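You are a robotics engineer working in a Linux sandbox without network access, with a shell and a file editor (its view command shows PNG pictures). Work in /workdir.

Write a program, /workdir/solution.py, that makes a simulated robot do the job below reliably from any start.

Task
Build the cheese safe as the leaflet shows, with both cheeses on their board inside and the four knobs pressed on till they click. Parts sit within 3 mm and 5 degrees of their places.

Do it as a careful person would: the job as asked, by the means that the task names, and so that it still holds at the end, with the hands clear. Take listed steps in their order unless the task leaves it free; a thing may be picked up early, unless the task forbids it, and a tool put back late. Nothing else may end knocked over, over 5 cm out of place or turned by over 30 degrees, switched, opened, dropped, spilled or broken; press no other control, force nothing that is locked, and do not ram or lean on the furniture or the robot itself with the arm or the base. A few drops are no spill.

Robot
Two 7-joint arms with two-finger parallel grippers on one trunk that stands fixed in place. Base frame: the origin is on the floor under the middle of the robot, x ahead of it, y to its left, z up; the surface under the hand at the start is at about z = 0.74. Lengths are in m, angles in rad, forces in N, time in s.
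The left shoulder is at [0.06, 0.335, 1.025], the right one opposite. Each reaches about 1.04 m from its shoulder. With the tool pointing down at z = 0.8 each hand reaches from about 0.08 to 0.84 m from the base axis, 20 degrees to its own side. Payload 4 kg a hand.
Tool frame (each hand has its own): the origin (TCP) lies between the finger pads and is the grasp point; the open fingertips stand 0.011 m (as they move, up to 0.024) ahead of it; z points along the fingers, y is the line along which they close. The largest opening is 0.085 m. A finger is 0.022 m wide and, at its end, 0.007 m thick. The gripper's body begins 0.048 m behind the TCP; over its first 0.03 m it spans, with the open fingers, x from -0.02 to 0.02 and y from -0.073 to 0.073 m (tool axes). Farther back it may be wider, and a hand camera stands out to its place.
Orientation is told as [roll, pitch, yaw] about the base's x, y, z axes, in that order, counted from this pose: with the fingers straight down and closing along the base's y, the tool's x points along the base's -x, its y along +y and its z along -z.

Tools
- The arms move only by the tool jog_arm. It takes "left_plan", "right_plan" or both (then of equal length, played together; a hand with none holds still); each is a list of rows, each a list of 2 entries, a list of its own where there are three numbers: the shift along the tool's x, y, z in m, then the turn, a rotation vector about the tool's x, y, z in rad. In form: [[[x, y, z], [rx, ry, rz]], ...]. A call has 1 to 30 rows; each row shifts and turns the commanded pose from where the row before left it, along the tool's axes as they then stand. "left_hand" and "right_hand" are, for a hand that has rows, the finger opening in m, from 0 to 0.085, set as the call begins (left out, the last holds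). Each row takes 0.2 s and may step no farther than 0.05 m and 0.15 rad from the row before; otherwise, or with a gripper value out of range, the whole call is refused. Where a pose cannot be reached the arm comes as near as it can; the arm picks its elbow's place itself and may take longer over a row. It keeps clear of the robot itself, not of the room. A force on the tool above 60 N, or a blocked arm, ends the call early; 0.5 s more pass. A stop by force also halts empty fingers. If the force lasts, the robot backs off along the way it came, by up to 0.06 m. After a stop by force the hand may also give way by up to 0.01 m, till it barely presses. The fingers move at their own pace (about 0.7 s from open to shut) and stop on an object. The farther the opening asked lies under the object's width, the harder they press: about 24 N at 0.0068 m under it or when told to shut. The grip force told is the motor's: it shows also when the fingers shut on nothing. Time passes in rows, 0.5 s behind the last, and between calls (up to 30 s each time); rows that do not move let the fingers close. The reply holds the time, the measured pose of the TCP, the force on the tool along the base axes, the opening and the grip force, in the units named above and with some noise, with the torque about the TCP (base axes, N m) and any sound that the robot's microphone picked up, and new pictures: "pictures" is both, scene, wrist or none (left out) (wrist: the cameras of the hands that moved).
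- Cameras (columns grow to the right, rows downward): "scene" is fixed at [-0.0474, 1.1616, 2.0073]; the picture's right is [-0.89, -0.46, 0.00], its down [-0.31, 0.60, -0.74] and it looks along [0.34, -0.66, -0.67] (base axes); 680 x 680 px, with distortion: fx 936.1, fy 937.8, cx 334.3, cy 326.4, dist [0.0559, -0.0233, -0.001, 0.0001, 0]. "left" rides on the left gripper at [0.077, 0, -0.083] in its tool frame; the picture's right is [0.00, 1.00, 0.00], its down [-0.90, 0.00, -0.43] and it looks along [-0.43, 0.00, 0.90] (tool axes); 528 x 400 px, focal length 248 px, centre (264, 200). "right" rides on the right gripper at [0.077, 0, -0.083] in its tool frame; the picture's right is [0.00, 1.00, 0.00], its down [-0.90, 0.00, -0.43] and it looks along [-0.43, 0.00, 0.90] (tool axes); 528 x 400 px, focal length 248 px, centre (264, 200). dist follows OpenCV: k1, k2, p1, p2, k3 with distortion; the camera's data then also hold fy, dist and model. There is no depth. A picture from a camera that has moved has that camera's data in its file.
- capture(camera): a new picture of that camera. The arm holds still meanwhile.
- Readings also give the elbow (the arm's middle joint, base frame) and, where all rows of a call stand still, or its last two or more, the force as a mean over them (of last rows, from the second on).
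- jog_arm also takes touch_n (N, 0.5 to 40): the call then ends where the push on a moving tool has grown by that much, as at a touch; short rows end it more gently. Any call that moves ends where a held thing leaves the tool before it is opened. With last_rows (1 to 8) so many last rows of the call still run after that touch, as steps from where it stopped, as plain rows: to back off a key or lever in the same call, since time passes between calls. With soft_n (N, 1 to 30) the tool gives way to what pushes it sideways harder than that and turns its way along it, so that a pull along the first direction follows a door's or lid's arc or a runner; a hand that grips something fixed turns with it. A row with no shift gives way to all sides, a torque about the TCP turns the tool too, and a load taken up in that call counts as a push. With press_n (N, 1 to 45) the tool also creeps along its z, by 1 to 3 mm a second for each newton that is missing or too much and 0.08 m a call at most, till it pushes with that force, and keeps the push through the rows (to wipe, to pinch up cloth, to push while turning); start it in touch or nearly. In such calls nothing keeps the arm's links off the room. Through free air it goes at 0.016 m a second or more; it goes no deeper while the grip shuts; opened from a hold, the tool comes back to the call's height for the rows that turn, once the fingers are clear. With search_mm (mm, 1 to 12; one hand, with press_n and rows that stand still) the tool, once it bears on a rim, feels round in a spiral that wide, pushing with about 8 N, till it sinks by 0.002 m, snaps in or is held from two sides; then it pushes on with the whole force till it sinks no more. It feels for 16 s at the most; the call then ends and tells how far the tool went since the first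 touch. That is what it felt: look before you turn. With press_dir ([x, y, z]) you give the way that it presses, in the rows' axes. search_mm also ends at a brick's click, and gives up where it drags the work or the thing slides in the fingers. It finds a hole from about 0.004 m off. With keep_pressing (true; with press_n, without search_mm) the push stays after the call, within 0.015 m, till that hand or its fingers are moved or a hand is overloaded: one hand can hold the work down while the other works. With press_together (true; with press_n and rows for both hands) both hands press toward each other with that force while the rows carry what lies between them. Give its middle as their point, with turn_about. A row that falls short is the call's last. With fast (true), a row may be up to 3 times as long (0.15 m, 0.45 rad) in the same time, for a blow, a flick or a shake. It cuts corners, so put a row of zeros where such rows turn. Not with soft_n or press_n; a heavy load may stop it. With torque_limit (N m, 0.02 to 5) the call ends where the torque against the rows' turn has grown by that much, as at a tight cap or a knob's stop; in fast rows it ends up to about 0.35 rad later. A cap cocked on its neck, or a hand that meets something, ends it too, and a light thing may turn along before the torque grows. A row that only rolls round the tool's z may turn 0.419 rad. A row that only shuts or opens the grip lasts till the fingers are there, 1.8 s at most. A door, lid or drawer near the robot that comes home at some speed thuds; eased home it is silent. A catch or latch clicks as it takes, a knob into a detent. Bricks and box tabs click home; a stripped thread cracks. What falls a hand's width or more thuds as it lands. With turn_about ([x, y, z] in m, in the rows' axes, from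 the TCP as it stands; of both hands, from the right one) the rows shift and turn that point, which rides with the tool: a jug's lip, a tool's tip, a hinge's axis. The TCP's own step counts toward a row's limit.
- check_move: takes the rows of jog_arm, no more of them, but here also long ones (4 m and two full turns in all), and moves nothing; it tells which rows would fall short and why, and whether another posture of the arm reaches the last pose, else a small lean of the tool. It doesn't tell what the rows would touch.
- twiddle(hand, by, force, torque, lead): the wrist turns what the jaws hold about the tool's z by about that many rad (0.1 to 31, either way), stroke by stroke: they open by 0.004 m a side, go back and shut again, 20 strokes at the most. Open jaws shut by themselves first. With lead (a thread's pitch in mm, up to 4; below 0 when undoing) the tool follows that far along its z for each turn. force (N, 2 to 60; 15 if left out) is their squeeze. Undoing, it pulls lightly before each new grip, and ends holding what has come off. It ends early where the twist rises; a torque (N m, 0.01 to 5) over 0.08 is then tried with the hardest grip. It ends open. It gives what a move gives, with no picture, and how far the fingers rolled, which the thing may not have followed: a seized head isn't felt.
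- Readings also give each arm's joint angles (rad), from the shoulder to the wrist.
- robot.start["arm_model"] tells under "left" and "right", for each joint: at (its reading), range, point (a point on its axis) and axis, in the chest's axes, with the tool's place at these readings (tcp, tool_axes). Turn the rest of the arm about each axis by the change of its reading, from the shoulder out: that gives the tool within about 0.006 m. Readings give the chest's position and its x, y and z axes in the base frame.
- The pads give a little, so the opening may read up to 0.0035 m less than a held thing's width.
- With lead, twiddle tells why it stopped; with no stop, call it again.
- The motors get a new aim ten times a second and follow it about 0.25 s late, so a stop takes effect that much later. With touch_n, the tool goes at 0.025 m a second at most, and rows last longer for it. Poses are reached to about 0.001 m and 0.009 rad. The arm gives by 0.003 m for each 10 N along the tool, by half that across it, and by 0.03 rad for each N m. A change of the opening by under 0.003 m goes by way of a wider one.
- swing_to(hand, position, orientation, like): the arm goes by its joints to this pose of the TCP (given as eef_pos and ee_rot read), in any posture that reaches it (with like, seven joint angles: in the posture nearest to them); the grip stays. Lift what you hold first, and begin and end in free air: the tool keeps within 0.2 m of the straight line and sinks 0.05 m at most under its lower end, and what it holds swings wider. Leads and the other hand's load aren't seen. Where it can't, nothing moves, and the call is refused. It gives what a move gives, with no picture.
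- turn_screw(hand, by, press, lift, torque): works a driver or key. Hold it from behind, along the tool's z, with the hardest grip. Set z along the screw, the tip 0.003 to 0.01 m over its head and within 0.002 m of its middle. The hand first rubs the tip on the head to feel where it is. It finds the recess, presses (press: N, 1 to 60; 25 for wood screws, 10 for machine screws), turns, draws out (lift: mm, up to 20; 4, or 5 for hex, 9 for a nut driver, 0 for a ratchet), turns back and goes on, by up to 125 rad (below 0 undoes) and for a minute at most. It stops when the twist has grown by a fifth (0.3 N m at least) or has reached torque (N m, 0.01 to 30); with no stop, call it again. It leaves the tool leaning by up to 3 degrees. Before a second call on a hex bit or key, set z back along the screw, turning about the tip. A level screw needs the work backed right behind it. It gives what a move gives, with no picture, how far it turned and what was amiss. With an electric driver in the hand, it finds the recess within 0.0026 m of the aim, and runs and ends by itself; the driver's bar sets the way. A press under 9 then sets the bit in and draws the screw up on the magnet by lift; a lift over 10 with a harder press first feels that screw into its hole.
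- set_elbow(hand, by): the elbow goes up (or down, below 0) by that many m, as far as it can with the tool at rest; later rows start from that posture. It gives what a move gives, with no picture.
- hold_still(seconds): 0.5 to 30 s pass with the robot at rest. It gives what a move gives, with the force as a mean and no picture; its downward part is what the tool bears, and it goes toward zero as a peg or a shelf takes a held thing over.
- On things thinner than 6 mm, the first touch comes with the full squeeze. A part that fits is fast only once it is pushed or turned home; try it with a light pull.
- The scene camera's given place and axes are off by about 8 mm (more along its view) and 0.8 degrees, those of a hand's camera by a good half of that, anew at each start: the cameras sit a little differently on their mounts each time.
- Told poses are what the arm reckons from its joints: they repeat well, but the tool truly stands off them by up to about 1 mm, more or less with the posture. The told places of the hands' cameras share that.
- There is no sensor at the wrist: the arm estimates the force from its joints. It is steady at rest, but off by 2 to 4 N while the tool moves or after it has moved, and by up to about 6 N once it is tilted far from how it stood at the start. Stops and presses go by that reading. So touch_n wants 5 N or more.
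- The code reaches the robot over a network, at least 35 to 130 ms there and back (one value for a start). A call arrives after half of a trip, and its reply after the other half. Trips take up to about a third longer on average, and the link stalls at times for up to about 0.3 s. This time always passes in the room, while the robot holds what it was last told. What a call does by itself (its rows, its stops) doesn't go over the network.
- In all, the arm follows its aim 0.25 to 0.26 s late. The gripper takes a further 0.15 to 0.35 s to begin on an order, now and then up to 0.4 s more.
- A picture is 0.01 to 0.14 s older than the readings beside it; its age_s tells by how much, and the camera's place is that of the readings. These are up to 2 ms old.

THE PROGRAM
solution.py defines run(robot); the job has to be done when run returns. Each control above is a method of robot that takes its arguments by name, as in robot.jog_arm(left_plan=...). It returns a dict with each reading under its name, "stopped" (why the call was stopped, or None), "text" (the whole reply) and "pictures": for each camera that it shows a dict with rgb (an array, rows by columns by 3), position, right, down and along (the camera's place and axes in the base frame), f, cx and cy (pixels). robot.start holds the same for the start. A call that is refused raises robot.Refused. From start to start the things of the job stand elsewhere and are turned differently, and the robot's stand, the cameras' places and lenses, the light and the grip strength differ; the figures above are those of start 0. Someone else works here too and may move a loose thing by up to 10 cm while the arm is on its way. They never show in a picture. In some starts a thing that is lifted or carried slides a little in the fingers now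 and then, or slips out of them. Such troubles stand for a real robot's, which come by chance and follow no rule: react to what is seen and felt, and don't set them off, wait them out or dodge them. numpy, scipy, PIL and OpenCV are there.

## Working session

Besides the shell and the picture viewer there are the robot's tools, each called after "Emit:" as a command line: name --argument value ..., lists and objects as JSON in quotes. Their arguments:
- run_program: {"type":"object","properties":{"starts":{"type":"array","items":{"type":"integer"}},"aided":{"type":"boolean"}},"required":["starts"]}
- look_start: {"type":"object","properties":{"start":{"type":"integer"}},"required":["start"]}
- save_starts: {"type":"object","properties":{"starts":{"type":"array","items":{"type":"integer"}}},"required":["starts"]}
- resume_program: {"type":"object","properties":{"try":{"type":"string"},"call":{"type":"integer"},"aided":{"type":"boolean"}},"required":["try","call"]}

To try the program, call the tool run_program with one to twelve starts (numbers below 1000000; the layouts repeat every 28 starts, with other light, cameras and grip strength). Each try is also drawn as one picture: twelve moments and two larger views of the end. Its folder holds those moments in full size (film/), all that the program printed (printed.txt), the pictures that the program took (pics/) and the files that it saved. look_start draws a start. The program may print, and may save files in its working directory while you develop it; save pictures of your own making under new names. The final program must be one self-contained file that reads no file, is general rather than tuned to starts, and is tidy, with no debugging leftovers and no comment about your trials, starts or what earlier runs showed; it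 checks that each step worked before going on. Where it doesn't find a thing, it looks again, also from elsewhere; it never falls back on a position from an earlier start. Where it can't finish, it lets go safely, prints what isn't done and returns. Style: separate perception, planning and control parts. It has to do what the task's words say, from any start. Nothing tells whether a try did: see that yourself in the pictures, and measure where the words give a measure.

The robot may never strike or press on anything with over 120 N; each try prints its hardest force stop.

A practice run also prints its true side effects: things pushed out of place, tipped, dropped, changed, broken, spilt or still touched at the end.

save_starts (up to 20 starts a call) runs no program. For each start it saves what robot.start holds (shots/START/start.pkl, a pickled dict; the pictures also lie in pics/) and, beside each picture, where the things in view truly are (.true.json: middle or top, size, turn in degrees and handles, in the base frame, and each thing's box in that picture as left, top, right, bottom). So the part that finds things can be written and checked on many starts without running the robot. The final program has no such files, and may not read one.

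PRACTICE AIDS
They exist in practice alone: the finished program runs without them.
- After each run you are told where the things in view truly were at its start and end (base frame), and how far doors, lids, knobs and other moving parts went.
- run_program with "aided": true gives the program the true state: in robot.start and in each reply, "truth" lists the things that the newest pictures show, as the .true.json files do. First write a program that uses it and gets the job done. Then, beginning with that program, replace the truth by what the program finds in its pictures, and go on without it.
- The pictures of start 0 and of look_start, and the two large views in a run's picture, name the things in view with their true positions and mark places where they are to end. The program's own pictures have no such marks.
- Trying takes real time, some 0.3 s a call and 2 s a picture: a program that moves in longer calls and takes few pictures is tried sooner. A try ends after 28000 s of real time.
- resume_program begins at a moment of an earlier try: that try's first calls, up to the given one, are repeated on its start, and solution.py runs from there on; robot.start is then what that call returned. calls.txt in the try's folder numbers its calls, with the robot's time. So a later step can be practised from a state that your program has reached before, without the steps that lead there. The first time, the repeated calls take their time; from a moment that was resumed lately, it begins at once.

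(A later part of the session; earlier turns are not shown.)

Emit:
run_program --starts '[258,259,260,261,262,263,264,265,266,267,268,269]'

```text
start 258: the program ran to its end; ended at 1000 s after 307 calls; force stops 0; side effects: none; picture: runs/040_start258/film.png
truly, at the start (base frame, m): cheese safe base middle [0.582, -0.146, 0.757], turned 83.0 degrees; corner post middle [0.517, 0.218, 0.811], turned -95.0 degrees; corner post middle [0.512, 0.168, 0.811], turned -95.0 degrees; corner post middle [0.508, 0.119, 0.811], turned -95.0 degrees; corner post middle [0.503, 0.069, 0.811], turned -95.0 degrees; short gauze panel middle [0.602, -0.371, 0.792], turned -90.0 degrees; short gauze panel middle [0.642, -0.371, 0.792], turned -90.0 degrees; long gauze panel middle [0.682, -0.371, 0.792], turned -90.0 degrees; long gauze panel middle [0.722, -0.371, 0.792], turned -90.0 degrees; cheese board middle [0.475, -0.372, 0.758], turned -126.0 degrees; small goat cheese middle [0.613, -0.597, 0.755], turned 148.0 degrees; small goat cheese middle [0.828, -0.538, 0.755], turned -100.0 degrees; cheese safe roof middle [0.656, 0.199, 0.761], turned 102.0 degrees; wooden knob middle [0.78, 0.345, 0.753], turned 114.0 degrees; wooden knob middle [0.792, 0.111, 0.753], turned 47.0 degrees; wooden knob middle [0.917, 0.113, 0.753], turned 70.0 degrees
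truly, at the end (base frame, m): cheese safe base middle [0.582, -0.146, 0.757], turned 83.0 degrees; corner post middle [0.536, -0.06, 0.816], turned -96.0 degrees; corner post middle [0.517, -0.219, 0.817], turned -7.0 degrees; short gauze panel middle [0.573, -0.225, 0.813], turned -7.0 degrees; cheese board middle [0.582, -0.146, 0.787], turned -97.0 degrees; cheese safe roof middle [0.583, -0.146, 0.88], turned 83.0 degrees; wooden knob middle [0.648, -0.074, 0.882], turned 107.0 degrees; wooden knob middle [0.628, -0.232, 0.882], turned 26.0 degrees; wooden knob middle [0.517, -0.219, 0.882], turned 93.0 degrees; wooden knob middle [0.536, -0.06, 0.882], turned 67.0 degrees
the cheese isn't where it was; looking again
the cheese safe is built

start 259: the program ran to its end; ended at 795 s after 274 calls; force stops 0; side effects: none; picture: runs/040_start259/film.png
truly, at the start (base frame, m): cheese safe base middle [0.652, -0.229, 0.757], turned -177.0 degrees; corner post middle [0.504, 0.1, 0.811], turned -118.0 degrees; corner post middle [0.481, 0.056, 0.811], turned -118.0 degrees; corner post middle [0.457, 0.012, 0.811], turned -118.0 degrees; corner post middle [0.434, -0.032, 0.811], turned -118.0 degrees; short gauze panel middle [0.555, -0.444, 0.792], turned -109.0 degrees; short gauze panel middle [0.593, -0.458, 0.792], turned -109.0 degrees; long gauze panel middle [0.631, -0.471, 0.792], turned -109.0 degrees; long gauze panel middle [0.668, -0.484, 0.792], turned -109.0 degrees; cheese board middle [0.441, -0.237, 0.758], turned -79.0 degrees; small goat cheese middle [0.754, -0.67, 0.755], turned 119.0 degrees; small goat cheese middle [0.451, -0.355, 0.755], turned 173.0 degrees; cheese safe roof middle [0.713, 0.091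, 0.761], turned 2.0 degrees; wooden knob middle [0.566, 0.314, 0.753], turned 45.0 degrees; wooden knob middle [0.518, 0.203, 0.753], turned 56.0 degrees; wooden knob middle [0.682, -0.089, 0.753], turned -166.0 degrees
truly, at the end (base frame, m): cheese safe base middle [0.652, -0.229, 0.757], turned -177.0 degrees; corner post middle [0.735, -0.281, 0.816], turned 93.0 degrees; corner post middle [0.57, -0.176, 0.816], turned -87.0 degrees; corner post middle [0.575, -0.288, 0.816], turned 3.0 degrees; short gauze panel middle [0.572, -0.232, 0.813], turned -87.0 degrees; long gauze panel middle [0.656, -0.284, 0.813], turned -177.0 degrees; cheese board middle [0.653, -0.229, 0.787], turned 3.0 degrees; small goat cheese middle [0.619, -0.231, 0.793], turned 152.0 degrees; cheese safe roof middle [0.653, -0.228, 0.88], turned 3.0 degrees; wooden knob middle [0.57, -0.176, 0.882], turned 165.0 degrees; wooden knob middle [0.575, -0.288, 0.882], turned 18.0 degrees; wooden knob middle [0.735, -0.281, 0.882], turned -1.0 degrees; wooden knob middle [0.73, -0.169, 0.882], turned 16.0 degrees; panel holder middle [0.612, -0.464, 0.754], turned -109.0 degrees
the cheese safe is built

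start 260: the program ran to its end; ended at 1000 s after 332 calls; force stops 0; side effects: none; picture: runs/040_start260/film.png
truly, at the start (base frame, m): cheese safe base middle [0.673, -0.156, 0.757], turned -91.0 degrees; corner post middle [0.525, 0.181, 0.811], turned -105.0 degrees; corner post middle [0.513, 0.133, 0.811], turned -105.0 degrees; corner post middle [0.5, 0.085, 0.811], turned -105.0 degrees; corner post middle [0.487, 0.036, 0.811], turned -105.0 degrees; short gauze panel middle [0.604, -0.41, 0.792], turned -82.0 degrees; short gauze panel middle [0.644, -0.405, 0.792], turned -82.0 degrees; long gauze panel middle [0.683, -0.399, 0.792], turned -82.0 degrees; long gauze panel middle [0.723, -0.394, 0.792], turned -82.0 degrees; cheese board middle [0.495, -0.381, 0.758], turned -49.0 degrees; small goat cheese middle [0.503, -0.559, 0.755], turned -130.0 degrees; small goat cheese middle [0.76, -0.574, 0.755], turned -43.0 degrees; cheese safe roof middle [0.699, 0.084, 0.761], turned 86.0 degrees; wooden knob middle [0.618, 0.243, 0.753], turned -179.0 degrees; wooden knob middle [0.815, 0.19, 0.753], turned -3.0 degrees; wooden knob middle [0.744, 0.318, 0.753], turned 67.0 degrees
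truly, at the end (base frame, m): cheese safe base middle [0.673, -0.156, 0.757], turned -91.0 degrees; corner post middle [0.73, -0.077, 0.817], turned 180.0 degrees; corner post middle [0.618, -0.076, 0.816], turned -91.0 degrees; corner post middle [0.617, -0.236, 0.817], turned 0.0 degrees; short gauze panel middle [0.674, -0.077, 0.813], turned 0.0 degrees; short gauze panel middle [0.673, -0.236, 0.813], turned 0.0 degrees; long gauze panel middle [0.729, -0.157, 0.813], turned -91.0 degrees; long gauze panel middle [0.617, -0.157, 0.813], turned 90.0 degrees; cheese board middle [0.673, -0.156, 0.787], turned -90.0 degrees; small goat cheese middle [0.674, -0.121, 0.793], turned -26.0 degrees; small goat cheese middle [0.673, -0.188, 0.793], turned 47.0 degrees; cheese safe roof middle [0.673, -0.156, 0.88], turned 90.0 degrees; wooden knob middle [0.73, -0.077, 0.882], turned 136.0 degrees; wooden knob middle [0.728, -0.237, 0.882], turned -34.0 degrees; wooden knob middle [0.618, -0.076, 0.882], turned 37.0 degrees; wooden knob middle [0.617, -0.236, 0.882], turned 140.0 degrees
the cheese isn't where it was; looking again
the knob doesn't go in; trying again
the knob didn't click; looking again
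the cheese safe is built

start 261: the program ran to its end; ended at 1000 s after 307 calls; force stops 0; side effects: none; picture: runs/040_start261/film.png
truly, at the start (base frame, m): cheese safe base middle [0.611, -0.113, 0.757], turned 84.0 degrees; corner post middle [0.431, 0.241, 0.811], turned -86.0 degrees; corner post middle [0.434, 0.191, 0.811], turned -86.0 degrees; corner post middle [0.438, 0.141, 0.811], turned -86.0 degrees; corner post middle [0.442, 0.091, 0.811], turned -86.0 degrees; short gauze panel middle [0.59, -0.335, 0.792], turned -90.0 degrees; short gauze panel middle [0.63, -0.335, 0.792], turned -90.0 degrees; long gauze panel middle [0.67, -0.335, 0.792], turned -90.0 degrees; long gauze panel middle [0.71, -0.335, 0.792], turned -90.0 degrees; cheese board middle [0.448, -0.36, 0.758], turned -170.0 degrees; small goat cheese middle [0.789, -0.523, 0.755], turned -105.0 degrees; small goat cheese middle [0.621, -0.499, 0.755], turned 13.0 degrees; cheese safe roof middle [0.626, 0.111, 0.761], turned 167.0 degrees; wooden knob middle [0.699, 0.291, 0.753], turned 115.0 degrees; wooden knob middle [0.666, 0.353, 0.753], turned -111.0 degrees; wooden knob middle [0.49, 0.339, 0.753], turned 56.0 degrees
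truly, at the end (base frame, m): cheese safe base middle [0.611, -0.113, 0.757], turned 84.0 degrees; corner post middle [0.563, -0.028, 0.816], turned -96.0 degrees; corner post middle [0.547, -0.187, 0.817], turned -6.0 degrees; short gauze panel middle [0.603, -0.192, 0.813], turned -5.0 degrees; long gauze panel middle [0.555, -0.107, 0.813], turned 84.0 degrees; cheese safe roof middle [0.61, -0.113, 0.88], turned 84.0 degrees; wooden knob middle [0.563, -0.028, 0.882], turned 109.0 degrees; wooden knob middle [0.547, -0.187, 0.882], turned -157.0 degrees; wooden knob middle [0.674, -0.039, 0.882], turned 51.0 degrees; wooden knob middle [0.659, -0.198, 0.882], turned 157.0 degrees
the roof fell out of the fingers; looking again
the cheese safe is built

start 262: the program ran to its end; ended at 838 s after 275 calls; force stops 0; side effects: none; picture: runs/040_start262/film.png
truly, at the start (base frame, m): cheese safe base middle [0.574, -0.156, 0.757], turned 150.0 degrees; corner post middle [0.494, 0.197, 0.811], turned -89.0 degrees; corner post middle [0.495, 0.147, 0.811], turned -89.0 degrees; corner post middle [0.496, 0.097, 0.811], turned -89.0 degrees; corner post middle [0.497, 0.047, 0.811], turned -89.0 degrees; short gauze panel middle [0.621, -0.432, 0.792], turned -84.0 degrees; short gauze panel middle [0.661, -0.428, 0.792], turned -84.0 degrees; long gauze panel middle [0.701, -0.423, 0.792], turned -84.0 degrees; long gauze panel middle [0.741, -0.419, 0.792], turned -84.0 degrees; cheese board middle [0.43, -0.531, 0.758], turned -106.0 degrees; small goat cheese middle [0.456, -0.358, 0.755], turned 23.0 degrees; small goat cheese middle [0.573, -0.689, 0.755], turned -91.0 degrees; cheese safe roof middle [0.627, 0.101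, 0.761], turned -88.0 degrees; wooden knob middle [0.8, 0.23, 0.753], turned -143.0 degrees; wooden knob middle [0.797, 0.158, 0.753], turned 178.0 degrees; wooden knob middle [0.814, 0.288, 0.753], turned 29.0 degrees
truly, at the end (base frame, m): cheese safe base middle [0.574, -0.156, 0.757], turned 150.0 degrees; corner post middle [0.671, -0.148, 0.816], turned 150.0 degrees; corner post middle [0.533, -0.068, 0.816], turned -120.0 degrees; corner post middle [0.477, -0.164, 0.816], turned -30.0 degrees; short gauze panel middle [0.643, -0.196, 0.813], turned 60.0 degrees; short gauze panel middle [0.505, -0.116, 0.813], turned 60.0 degrees; long gauze panel middle [0.602, -0.108, 0.813], turned -30.0 degrees; long gauze panel middle [0.546, -0.204, 0.813], turned -30.0 degrees; cheese board middle [0.574, -0.156, 0.787], turned -30.0 degrees; small goat cheese middle [0.603, -0.172, 0.793], turned 8.0 degrees; small goat cheese middle [0.546, -0.139, 0.793], turned -76.0 degrees; cheese safe roof middle [0.574, -0.156, 0.88], turned -30.0 degrees; wooden knob middle [0.477, -0.164, 0.882], turned 171.0 degrees; wooden knob middle [0.671, -0.148, 0.882], turned 147.0 degrees; wooden knob middle [0.615, -0.244, 0.882], turned 0.0 degrees; wooden knob middle [0.533, -0.068, 0.882], turned 4.0 degrees
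the cheese safe is built

start 263: the program ran to its end; ended at 983 s after 296 calls; force stops 0; side effects: none; picture: runs/040_start263/film.png
truly, at the start (base frame, m): cheese safe base middle [0.476, -0.045, 0.757], turned 179.0 degrees; corner post middle [0.459, 0.238, 0.811], turned -97.0 degrees; corner post middle [0.454, 0.188, 0.811], turned -97.0 degrees; corner post middle [0.448, 0.138, 0.811], turned -97.0 degrees; corner post middle [0.442, 0.089, 0.811], turned -97.0 degrees; short gauze panel middle [0.582, -0.343, 0.792], turned -87.0 degrees; short gauze panel middle [0.622, -0.341, 0.792], turned -87.0 degrees; long gauze panel middle [0.662, -0.338, 0.792], turned -87.0 degrees; long gauze panel middle [0.702, -0.336, 0.792], turned -87.0 degrees; cheese board middle [0.399, -0.243, 0.758], turned -64.0 degrees; small goat cheese middle [0.511, -0.21, 0.755], turned -125.0 degrees; small goat cheese middle [0.457, -0.412, 0.755], turned -75.0 degrees; cheese safe roof middle [0.594, 0.198, 0.761], turned -90.0 degrees; wooden knob middle [0.55, 0.406, 0.753], turned 145.0 degrees; wooden knob middle [0.381, 0.089, 0.753], turned -78.0 degrees; wooden knob middle [0.752, 0.156, 0.753], turned -63.0 degrees
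truly, at the end (base frame, m): cheese safe base middle [0.476, -0.045, 0.757], turned 179.0 degrees; corner post middle [0.555, -0.103, 0.816], turned 90.0 degrees; corner post middle [0.395, -0.1, 0.817], turned 0.0 degrees; long gauze panel middle [0.476, -0.102, 0.813], turned -1.0 degrees; cheese board middle [0.476, -0.045, 0.787], turned -1.0 degrees; small goat cheese middle [0.442, -0.045, 0.793], turned -126.0 degrees; cheese safe roof middle [0.475, -0.045, 0.88], turned 179.0 degrees; wooden knob middle [0.556, 0.009, 0.882], turned 114.0 degrees; wooden knob middle [0.395, -0.1, 0.882], turned -123.0 degrees; wooden knob middle [0.396, 0.011, 0.882], turned -34.0 degrees; wooden knob middle [0.555, -0.103, 0.882], turned -108.0 degrees
the cheese safe is built

start 264: the program ran to its end; ended at 973 s after 307 calls; force stops 0; side effects: none; picture: runs/040_start264/film.png
truly, at the start (base frame, m): cheese safe base middle [0.56, -0.168, 0.757], turned -9.0 degrees; corner post middle [0.506, 0.177, 0.811], turned -121.0 degrees; corner post middle [0.48, 0.135, 0.811], turned -121.0 degrees; corner post middle [0.454, 0.092, 0.811], turned -121.0 degrees; corner post middle [0.428, 0.049, 0.811], turned -121.0 degrees; short gauze panel middle [0.593, -0.37, 0.792], turned -89.0 degrees; short gauze panel middle [0.633, -0.37, 0.792], turned -89.0 degrees; long gauze panel middle [0.673, -0.369, 0.792], turned -89.0 degrees; long gauze panel middle [0.713, -0.369, 0.792], turned -89.0 degrees; cheese board middle [0.462, -0.343, 0.758], turned -6.0 degrees; small goat cheese middle [0.794, -0.496, 0.755], turned 16.0 degrees; small goat cheese middle [0.635, -0.504, 0.755], turned 5.0 degrees; cheese safe roof middle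 [0.645, 0.105, 0.761], turned -90.0 degrees; wooden knob middle [0.776, 0.117, 0.753], turned -170.0 degrees; wooden knob middle [0.697, 0.314, 0.753], turned -26.0 degrees; wooden knob middle [0.51, 0.302, 0.753], turned 152.0 degrees
truly, at the end (base frame, m): cheese safe base middle [0.554, -0.169, 0.757], turned -12.0 degrees; corner post middle [0.621, -0.241, 0.816], turned 78.0 degrees; corner post middle [0.464, -0.207, 0.816], turned -13.0 degrees; long gauze panel middle [0.542, -0.224, 0.813], turned -13.0 degrees; cheese board middle [0.555, -0.169, 0.787], turned -12.0 degrees; small goat cheese middle [0.522, -0.162, 0.793], turned 18.0 degrees; small goat cheese middle [0.588, -0.177, 0.793], turned 113.0 degrees; cheese safe roof middle [0.555, -0.17, 0.88], turned 167.0 degrees; wooden knob middle [0.645, -0.132, 0.882], turned -167.0 degrees; wooden knob middle [0.489, -0.098, 0.882], turned -98.0 degrees; wooden knob middle [0.621, -0.241, 0.882], turned 95.0 degrees; wooden knob middle [0.464, -0.207, 0.882], turned -173.0 degrees
the board doesn't go in; trying again
the cheese safe is built

start 265: the program ran to its end; ended at 1175 s after 342 calls; force stops 0; side effects: none; picture: runs/040_start265/film.png
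truly, at the start (base frame, m): cheese safe base middle [0.546, -0.145, 0.757], turned 137.0 degrees; corner post middle [0.471, 0.2, 0.811], turned -110.0 degrees; corner post middle [0.454, 0.153, 0.811], turned -110.0 degrees; corner post middle [0.437, 0.106, 0.811], turned -110.0 degrees; corner post middle [0.42, 0.059, 0.811], turned -110.0 degrees; short gauze panel middle [0.593, -0.387, 0.792], turned -109.0 degrees; short gauze panel middle [0.631, -0.4, 0.792], turned -109.0 degrees; long gauze panel middle [0.669, -0.413, 0.792], turned -109.0 degrees; long gauze panel middle [0.707, -0.426, 0.792], turned -109.0 degrees; cheese board middle [0.43, -0.37, 0.758], turned 32.0 degrees; small goat cheese middle [0.526, -0.612, 0.755], turned -121.0 degrees; small goat cheese middle [0.493, -0.506, 0.755], turned 70.0 degrees; cheese safe roof middle [0.643, 0.137, 0.761], turned -85.0 degrees; wooden knob middle [0.558, 0.289, 0.753], turned -159.0 degrees; wooden knob middle [0.83, 0.255, 0.753], turned 68.0 degrees; wooden knob middle [0.504, 0.336, 0.753], turned 14.0 degrees
truly, at the end (base frame, m): cheese safe base middle [0.546, -0.145, 0.757], turned 137.0 degrees; corner post middle [0.567, -0.24, 0.816], turned 47.0 degrees; corner post middle [0.45, -0.132, 0.816], turned -42.0 degrees; short gauze panel middle [0.488, -0.091, 0.813], turned -132.0 degrees; long gauze panel middle [0.508, -0.186, 0.813], turned 137.0 degrees; cheese board middle [0.545, -0.146, 0.787], turned 138.0 degrees; small goat cheese middle [0.521, -0.122, 0.793], turned 57.0 degrees; cheese safe roof middle [0.546, -0.145, 0.88], turned -42.0 degrees; wooden knob middle [0.525, -0.05, 0.882], turned 174.0 degrees; wooden knob middle [0.45, -0.132, 0.882], turned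 41.0 degrees; wooden knob middle [0.643, -0.158, 0.882], turned 146.0 degrees; wooden knob middle [0.567, -0.24, 0.882], turned -179.0 degrees
the knob fell out of the fingers; looking again
the cheese safe is built

start 266: the program ran to its end; ended at 918 s after 291 calls; force stops 0; side effects: none; picture: runs/040_start266/film.png
truly, at the start (base frame, m): cheese safe base middle [0.553, 0.01, 0.757], turned -163.0 degrees; corner post middle [0.513, 0.31, 0.811], turned -100.0 degrees; corner post middle [0.504, 0.261, 0.811], turned -100.0 degrees; corner post middle [0.495, 0.212, 0.811], turned -100.0 degrees; corner post middle [0.486, 0.163, 0.811], turned -100.0 degrees; short gauze panel middle [0.615, -0.248, 0.792], turned -92.0 degrees; short gauze panel middle [0.655, -0.249, 0.792], turned -92.0 degrees; long gauze panel middle [0.695, -0.25, 0.792], turned -92.0 degrees; long gauze panel middle [0.735, -0.251, 0.792], turned -92.0 degrees; cheese board middle [0.491, -0.209, 0.758], turned 28.0 degrees; small goat cheese middle [0.481, -0.48, 0.755], turned 128.0 degrees; small goat cheese middle [0.514, -0.355, 0.755], turned -92.0 degrees; cheese safe roof middle [0.645, 0.255, 0.761], turned -90.0 degrees; wooden knob middle [0.777, 0.354, 0.753], turned 130.0 degrees; wooden knob middle [0.709, 0.403, 0.753], turned -73.0 degrees; wooden knob middle [0.777, 0.113, 0.753], turned 177.0 degrees
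truly, at the end (base frame, m): cheese safe base middle [0.553, 0.01, 0.757], turned -163.0 degrees; corner post middle [0.646, -0.021, 0.817], turned 108.0 degrees; corner post middle [0.46, 0.041, 0.817], turned -72.0 degrees; corner post middle [0.493, -0.066, 0.816], turned 17.0 degrees; short gauze panel middle [0.477, -0.012, 0.813], turned -73.0 degrees; long gauze panel middle [0.569, -0.044, 0.813], turned -164.0 degrees; cheese safe roof middle [0.554, 0.01, 0.88], turned -163.0 degrees; wooden knob middle [0.493, -0.066, 0.882], turned 43.0 degrees; wooden knob middle [0.614, 0.087, 0.882], turned -100.0 degrees; wooden knob middle [0.461, 0.041, 0.882], turned 164.0 degrees; wooden knob middle [0.646, -0.021, 0.882], turned -171.0 degrees
the cheese safe is built

start 267: the program ran to its end; ended at 1000 s after 306 calls; force stops 0; side effects: none; picture: runs/040_start267/film.png
truly, at the start (base frame, m): cheese safe base middle [0.54, -0.134, 0.757], turned 179.0 degrees; corner post middle [0.539, 0.235, 0.811], turned -104.0 degrees; corner post middle [0.528, 0.187, 0.811], turned -104.0 degrees; corner post middle [0.516, 0.138, 0.811], turned -104.0 degrees; corner post middle [0.504, 0.09, 0.811], turned -104.0 degrees; short gauze panel middle [0.704, -0.302, 0.792], turned -88.0 degrees; short gauze panel middle [0.744, -0.301, 0.792], turned -88.0 degrees; long gauze panel middle [0.784, -0.299, 0.792], turned -88.0 degrees; long gauze panel middle [0.824, -0.298, 0.792], turned -88.0 degrees; cheese board middle [0.764, -0.109, 0.758], turned 93.0 degrees; small goat cheese middle [0.565, -0.519, 0.755], turned -94.0 degrees; small goat cheese middle [0.564, -0.33, 0.755], turned -118.0 degrees; cheese safe roof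 middle [0.691, 0.111, 0.761], turned -107.0 degrees; wooden knob middle [0.865, 0.219, 0.753], turned 35.0 degrees; wooden knob middle [0.573, 0.36, 0.753], turned 81.0 degrees; wooden knob middle [0.562, 0.405, 0.753], turned 151.0 degrees
truly, at the end (base frame, m): cheese safe base middle [0.54, -0.134, 0.757], turned 179.0 degrees; corner post middle [0.459, -0.188, 0.816], turned -1.0 degrees; corner post middle [0.461, -0.077, 0.816], turned -91.0 degrees; long gauze panel middle [0.539, -0.189, 0.813], turned 179.0 degrees; cheese board middle [0.541, -0.135, 0.787], turned 179.0 degrees; small goat cheese middle [0.507, -0.134, 0.793], turned -104.0 degrees; cheese safe roof middle [0.54, -0.134, 0.88], turned 179.0 degrees; wooden knob middle [0.459, -0.188, 0.882], turned -56.0 degrees; wooden knob middle [0.619, -0.191, 0.882], turned 80.0 degrees; wooden knob middle [0.461, -0.077, 0.882], turned 29.0 degrees; wooden knob middle [0.621, -0.08, 0.882], turned -39.0 degrees
the board isn't where it was; looking again
the cheese safe is built

start 268: the program ran to its end; ended at 863 s after 282 calls; force stops 0; side effects: none; picture: runs/040_start268/film.png
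truly, at the start (base frame, m): cheese safe base middle [0.588, -0.182, 0.757], turned 14.0 degrees; corner post middle [0.445, 0.186, 0.811], turned -67.0 degrees; corner post middle [0.465, 0.14, 0.811], turned -67.0 degrees; corner post middle [0.484, 0.094, 0.811], turned -67.0 degrees; corner post middle [0.504, 0.048, 0.811], turned -67.0 degrees; short gauze panel middle [0.622, -0.425, 0.792], turned -82.0 degrees; short gauze panel middle [0.662, -0.419, 0.792], turned -82.0 degrees; long gauze panel middle [0.701, -0.414, 0.792], turned -82.0 degrees; long gauze panel middle [0.741, -0.409, 0.792], turned -82.0 degrees; cheese board middle [0.449, -0.417, 0.758], turned 54.0 degrees; small goat cheese middle [0.635, -0.587, 0.755], turned 83.0 degrees; small goat cheese middle [0.754, -0.169, 0.755], turned -105.0 degrees; cheese safe roof middle [0.636, 0.087, 0.761], turned -88.0 degrees; wooden knob middle [0.628, 0.238, 0.753], turned 176.0 degrees; wooden knob middle [0.694, 0.244, 0.753], turned 85.0 degrees; wooden knob middle [0.749, -0.011, 0.753], turned -16.0 degrees
truly, at the end (base frame, m): cheese safe base middle [0.588, -0.182, 0.757], turned 14.0 degrees; corner post middle [0.653, -0.109, 0.816], turned -167.0 degrees; corner post middle [0.497, -0.147, 0.816], turned -76.0 degrees; corner post middle [0.524, -0.256, 0.816], turned 14.0 degrees; short gauze panel middle [0.51, -0.201, 0.813], turned 104.0 degrees; long gauze panel middle [0.602, -0.237, 0.813], turned 13.0 degrees; long gauze panel middle [0.575, -0.128, 0.813], turned 13.0 degrees; cheese board middle [0.588, -0.182, 0.787], turned 14.0 degrees; small goat cheese middle [0.622, -0.174, 0.793], turned 141.0 degrees; small goat cheese middle [0.556, -0.19, 0.793],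 turned -121.0 degrees; cheese safe roof middle [0.588, -0.183, 0.88], turned -167.0 degrees; wooden knob middle [0.653, -0.109, 0.882], turned 129.0 degrees; wooden knob middle [0.497, -0.147, 0.882], turned 23.0 degrees; wooden knob middle [0.679, -0.218, 0.882], turned -123.0 degrees; wooden knob middle [0.524, -0.256, 0.882], turned -125.0 degrees
the cheese safe is built

start 269: the program ran to its end; ended at 2031 s after 579 calls; force stops 0; side effects: none; picture: runs/040_start269/film.png
truly, at the start (base frame, m): cheese safe base middle [0.709, -0.175, 0.757], turned 4.0 degrees; corner post middle [0.534, 0.129, 0.811], turned -90.0 degrees; corner post middle [0.534, 0.079, 0.811], turned -90.0 degrees; corner post middle [0.534, 0.029, 0.811], turned -90.0 degrees; corner post middle [0.534, -0.021, 0.811], turned -90.0 degrees; short gauze panel middle [0.62, -0.427, 0.792], turned -77.0 degrees; short gauze panel middle [0.659, -0.418, 0.792], turned -77.0 degrees; long gauze panel middle [0.698, -0.41, 0.792], turned -77.0 degrees; long gauze panel middle [0.737, -0.401, 0.792], turned -77.0 degrees; cheese board middle [0.528, -0.163, 0.758], turned 91.0 degrees; small goat cheese middle [0.737, -0.566, 0.755], turned -57.0 degrees; small goat cheese middle [0.831, -0.529, 0.755], turned -38.0 degrees; cheese safe roof middle [0.665, 0.075, 0.761], turned -93.0 degrees; wooden knob middle [0.76, 0.272, 0.753], turned -99.0 degrees; wooden knob middle [0.568, 0.216, 0.753], turned 15.0 degrees; wooden knob middle [0.785, -0.023, 0.753], turned -2.0 degrees
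truly, at the end (base frame, m): cheese safe base middle [0.59, -0.168, 0.757], turned 5.0 degrees; corner post middle [0.666, -0.105, 0.816], turned -176.0 degrees; corner post middle [0.506, -0.118, 0.817], turned -85.0 degrees; corner post middle [0.515, -0.23, 0.816], turned 5.0 degrees; short gauze panel middle [0.511, -0.174, 0.813], turned 94.0 degrees; long gauze panel middle [0.594, -0.223, 0.813], turned 5.0 degrees; cheese board middle [0.589, -0.169, 0.787], turned 5.0 degrees; small goat cheese middle [0.557, -0.184, 0.793], turned -1.0 degrees; cheese safe roof middle [0.59, -0.167, 0.88], turned -175.0 degrees; wooden knob middle [0.515, -0.23, 0.883], turned -168.0 degrees; wooden knob middle [0.674, -0.217, 0.883], turned -5.0 degrees; wooden knob middle [0.666, -0.105, 0.882], turned -178.0 degrees; wooden knob middle [0.507, -0.118, 0.882], turned -2.0 degrees
the knob needs a closer look; looking again
the base isn't where it was; looking again
the knob needs a closer look; looking again
the knob needs a closer look; looking again
the base isn't where it was; looking again
the knob needs a closer look; looking again
no knob can be brought to its place; looking again
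the knob needs a closer look; looking again
the cheese safe is built
```

View /workdir/runs/040_start269/film.png

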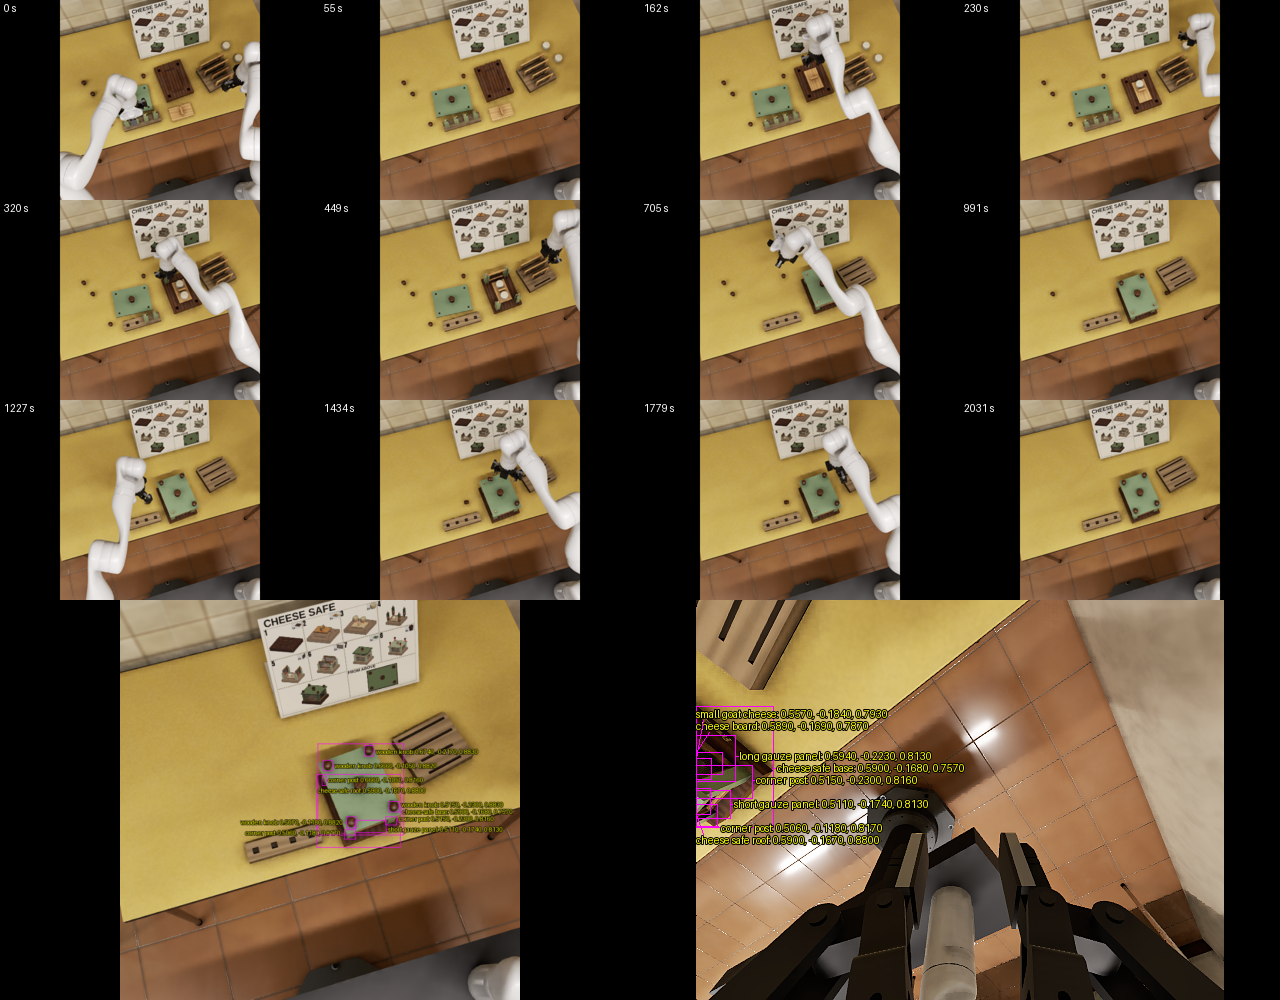

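```bash
cd /workdir/runs/040_start269; ls pics | grep png | tr '\n' ' ' | sed 's/.png//g; s/_left/l/g; s/_right/r/g' | cut -c300-1400; cat ../../dev/g4.py; grep -v jog_arm calls.txt | awk '$1>225{printf "%s:%s ",$1,$2}'
```

```text
 152r 157r 159l 160r 161l 162r 163l 165r 166l 170r 171l 177r 179r 183r 186l 187r 188l 189r 190l 191r 192l 195r 196l 202r 204r 207r 210l 211r 212l 213r 214l 215r 216l 219r 220l 224r 226r 229r 231l 232r 233l 235r 236l 237r 238l 241r 242l 245r 247r 250r 253r 254r 255r 260r 263r 265r 269r 270r 271r 276r 279r 281r 284r 285r 286r 289r 294l 296l 300l 301l 302l 311l 315r 319r 321r 326r 328r 332r 334r 339r 341r 343r 345r 348r 353r 355r 357r 360r 364l 366l 370l 371l 372l 377l 382r 384r 389r 393r 395r 400r 402r 404r 408r 409r 410r 415r 419r 421r 425l 427l 432r 434r 437r 438r 439r 444r 448r 450r 455l 457l 461r 463r 466r 469r 473r 475r 477r 480r 482r 485r 488r 491r 493r 495r 499r 500r 501r 505r 509l 512l 516l 519l 523l 525l 528l 529l 530l 534l 538r 540r 543r 544r 545r 548r 552r 554r 559l 561l 564l 566l 568l 570l 573r 575r 578r 580r 582r 584r 587r 588r 589r 592r 596l 598l 601l 604l 608l 610l 614l 615l 616l 620l 625l 627l 630l 631l 632l 636l 
import cv2,sys,numpy as np,glob
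run=sys.argv[1];ims=[]
for n in sys.argv[2:]:
    f=glob.glob(f'/workdir/runs/{run}/pics/{int(n):03d}_*.png')[0]
    im=cv2.resize((255*(cv2.imread(f)/255)**.7).astype(np.uint8),(396,300),interpolation=cv2.INTER_AREA);cv2.putText(im,f.split('/')[-1][:-4],(5,20),0,.6,(0,0,255),2);ims.append(im)
ims+=[ims[0]*0]*(-len(ims)%4)
cv2.imwrite('a.png',np.vstack([np.hstack(ims[i:i+4]) for i in range(0,len(ims),4)]))
251:740.9 271:796.5 275:812.5 281:838.1 287:864.2 293:889.5 306:941.4 313:967.9 316:990.7 333:1042.7 344:1079.7 350:1105.7 368:1173.5 374:1192.4 380:1235.4 396:1282.0 402:1301.2 408:1345.4 419:1375.8 426:1402.4 431:1431.8 436:1453.3 454:1504.9 460:1531.0 467:1569.5 481:1619.1 495:1666.7 501:1687.3 507:1721.0 509:1727.5 511:1738.9 513:1751.8 515:1758.7 516:1761.2 518:1767.2 520:1778.7 522:1791.7 537:1852.5 548:1927.8 564:1993.4 579:2030.7 
```

```bash
cd /workdir/dev; python g4.py 040_start269 255 265 269 270 271 276 281 284 285 286 289 294 300 301 302 311
```

```text
(no output)
```

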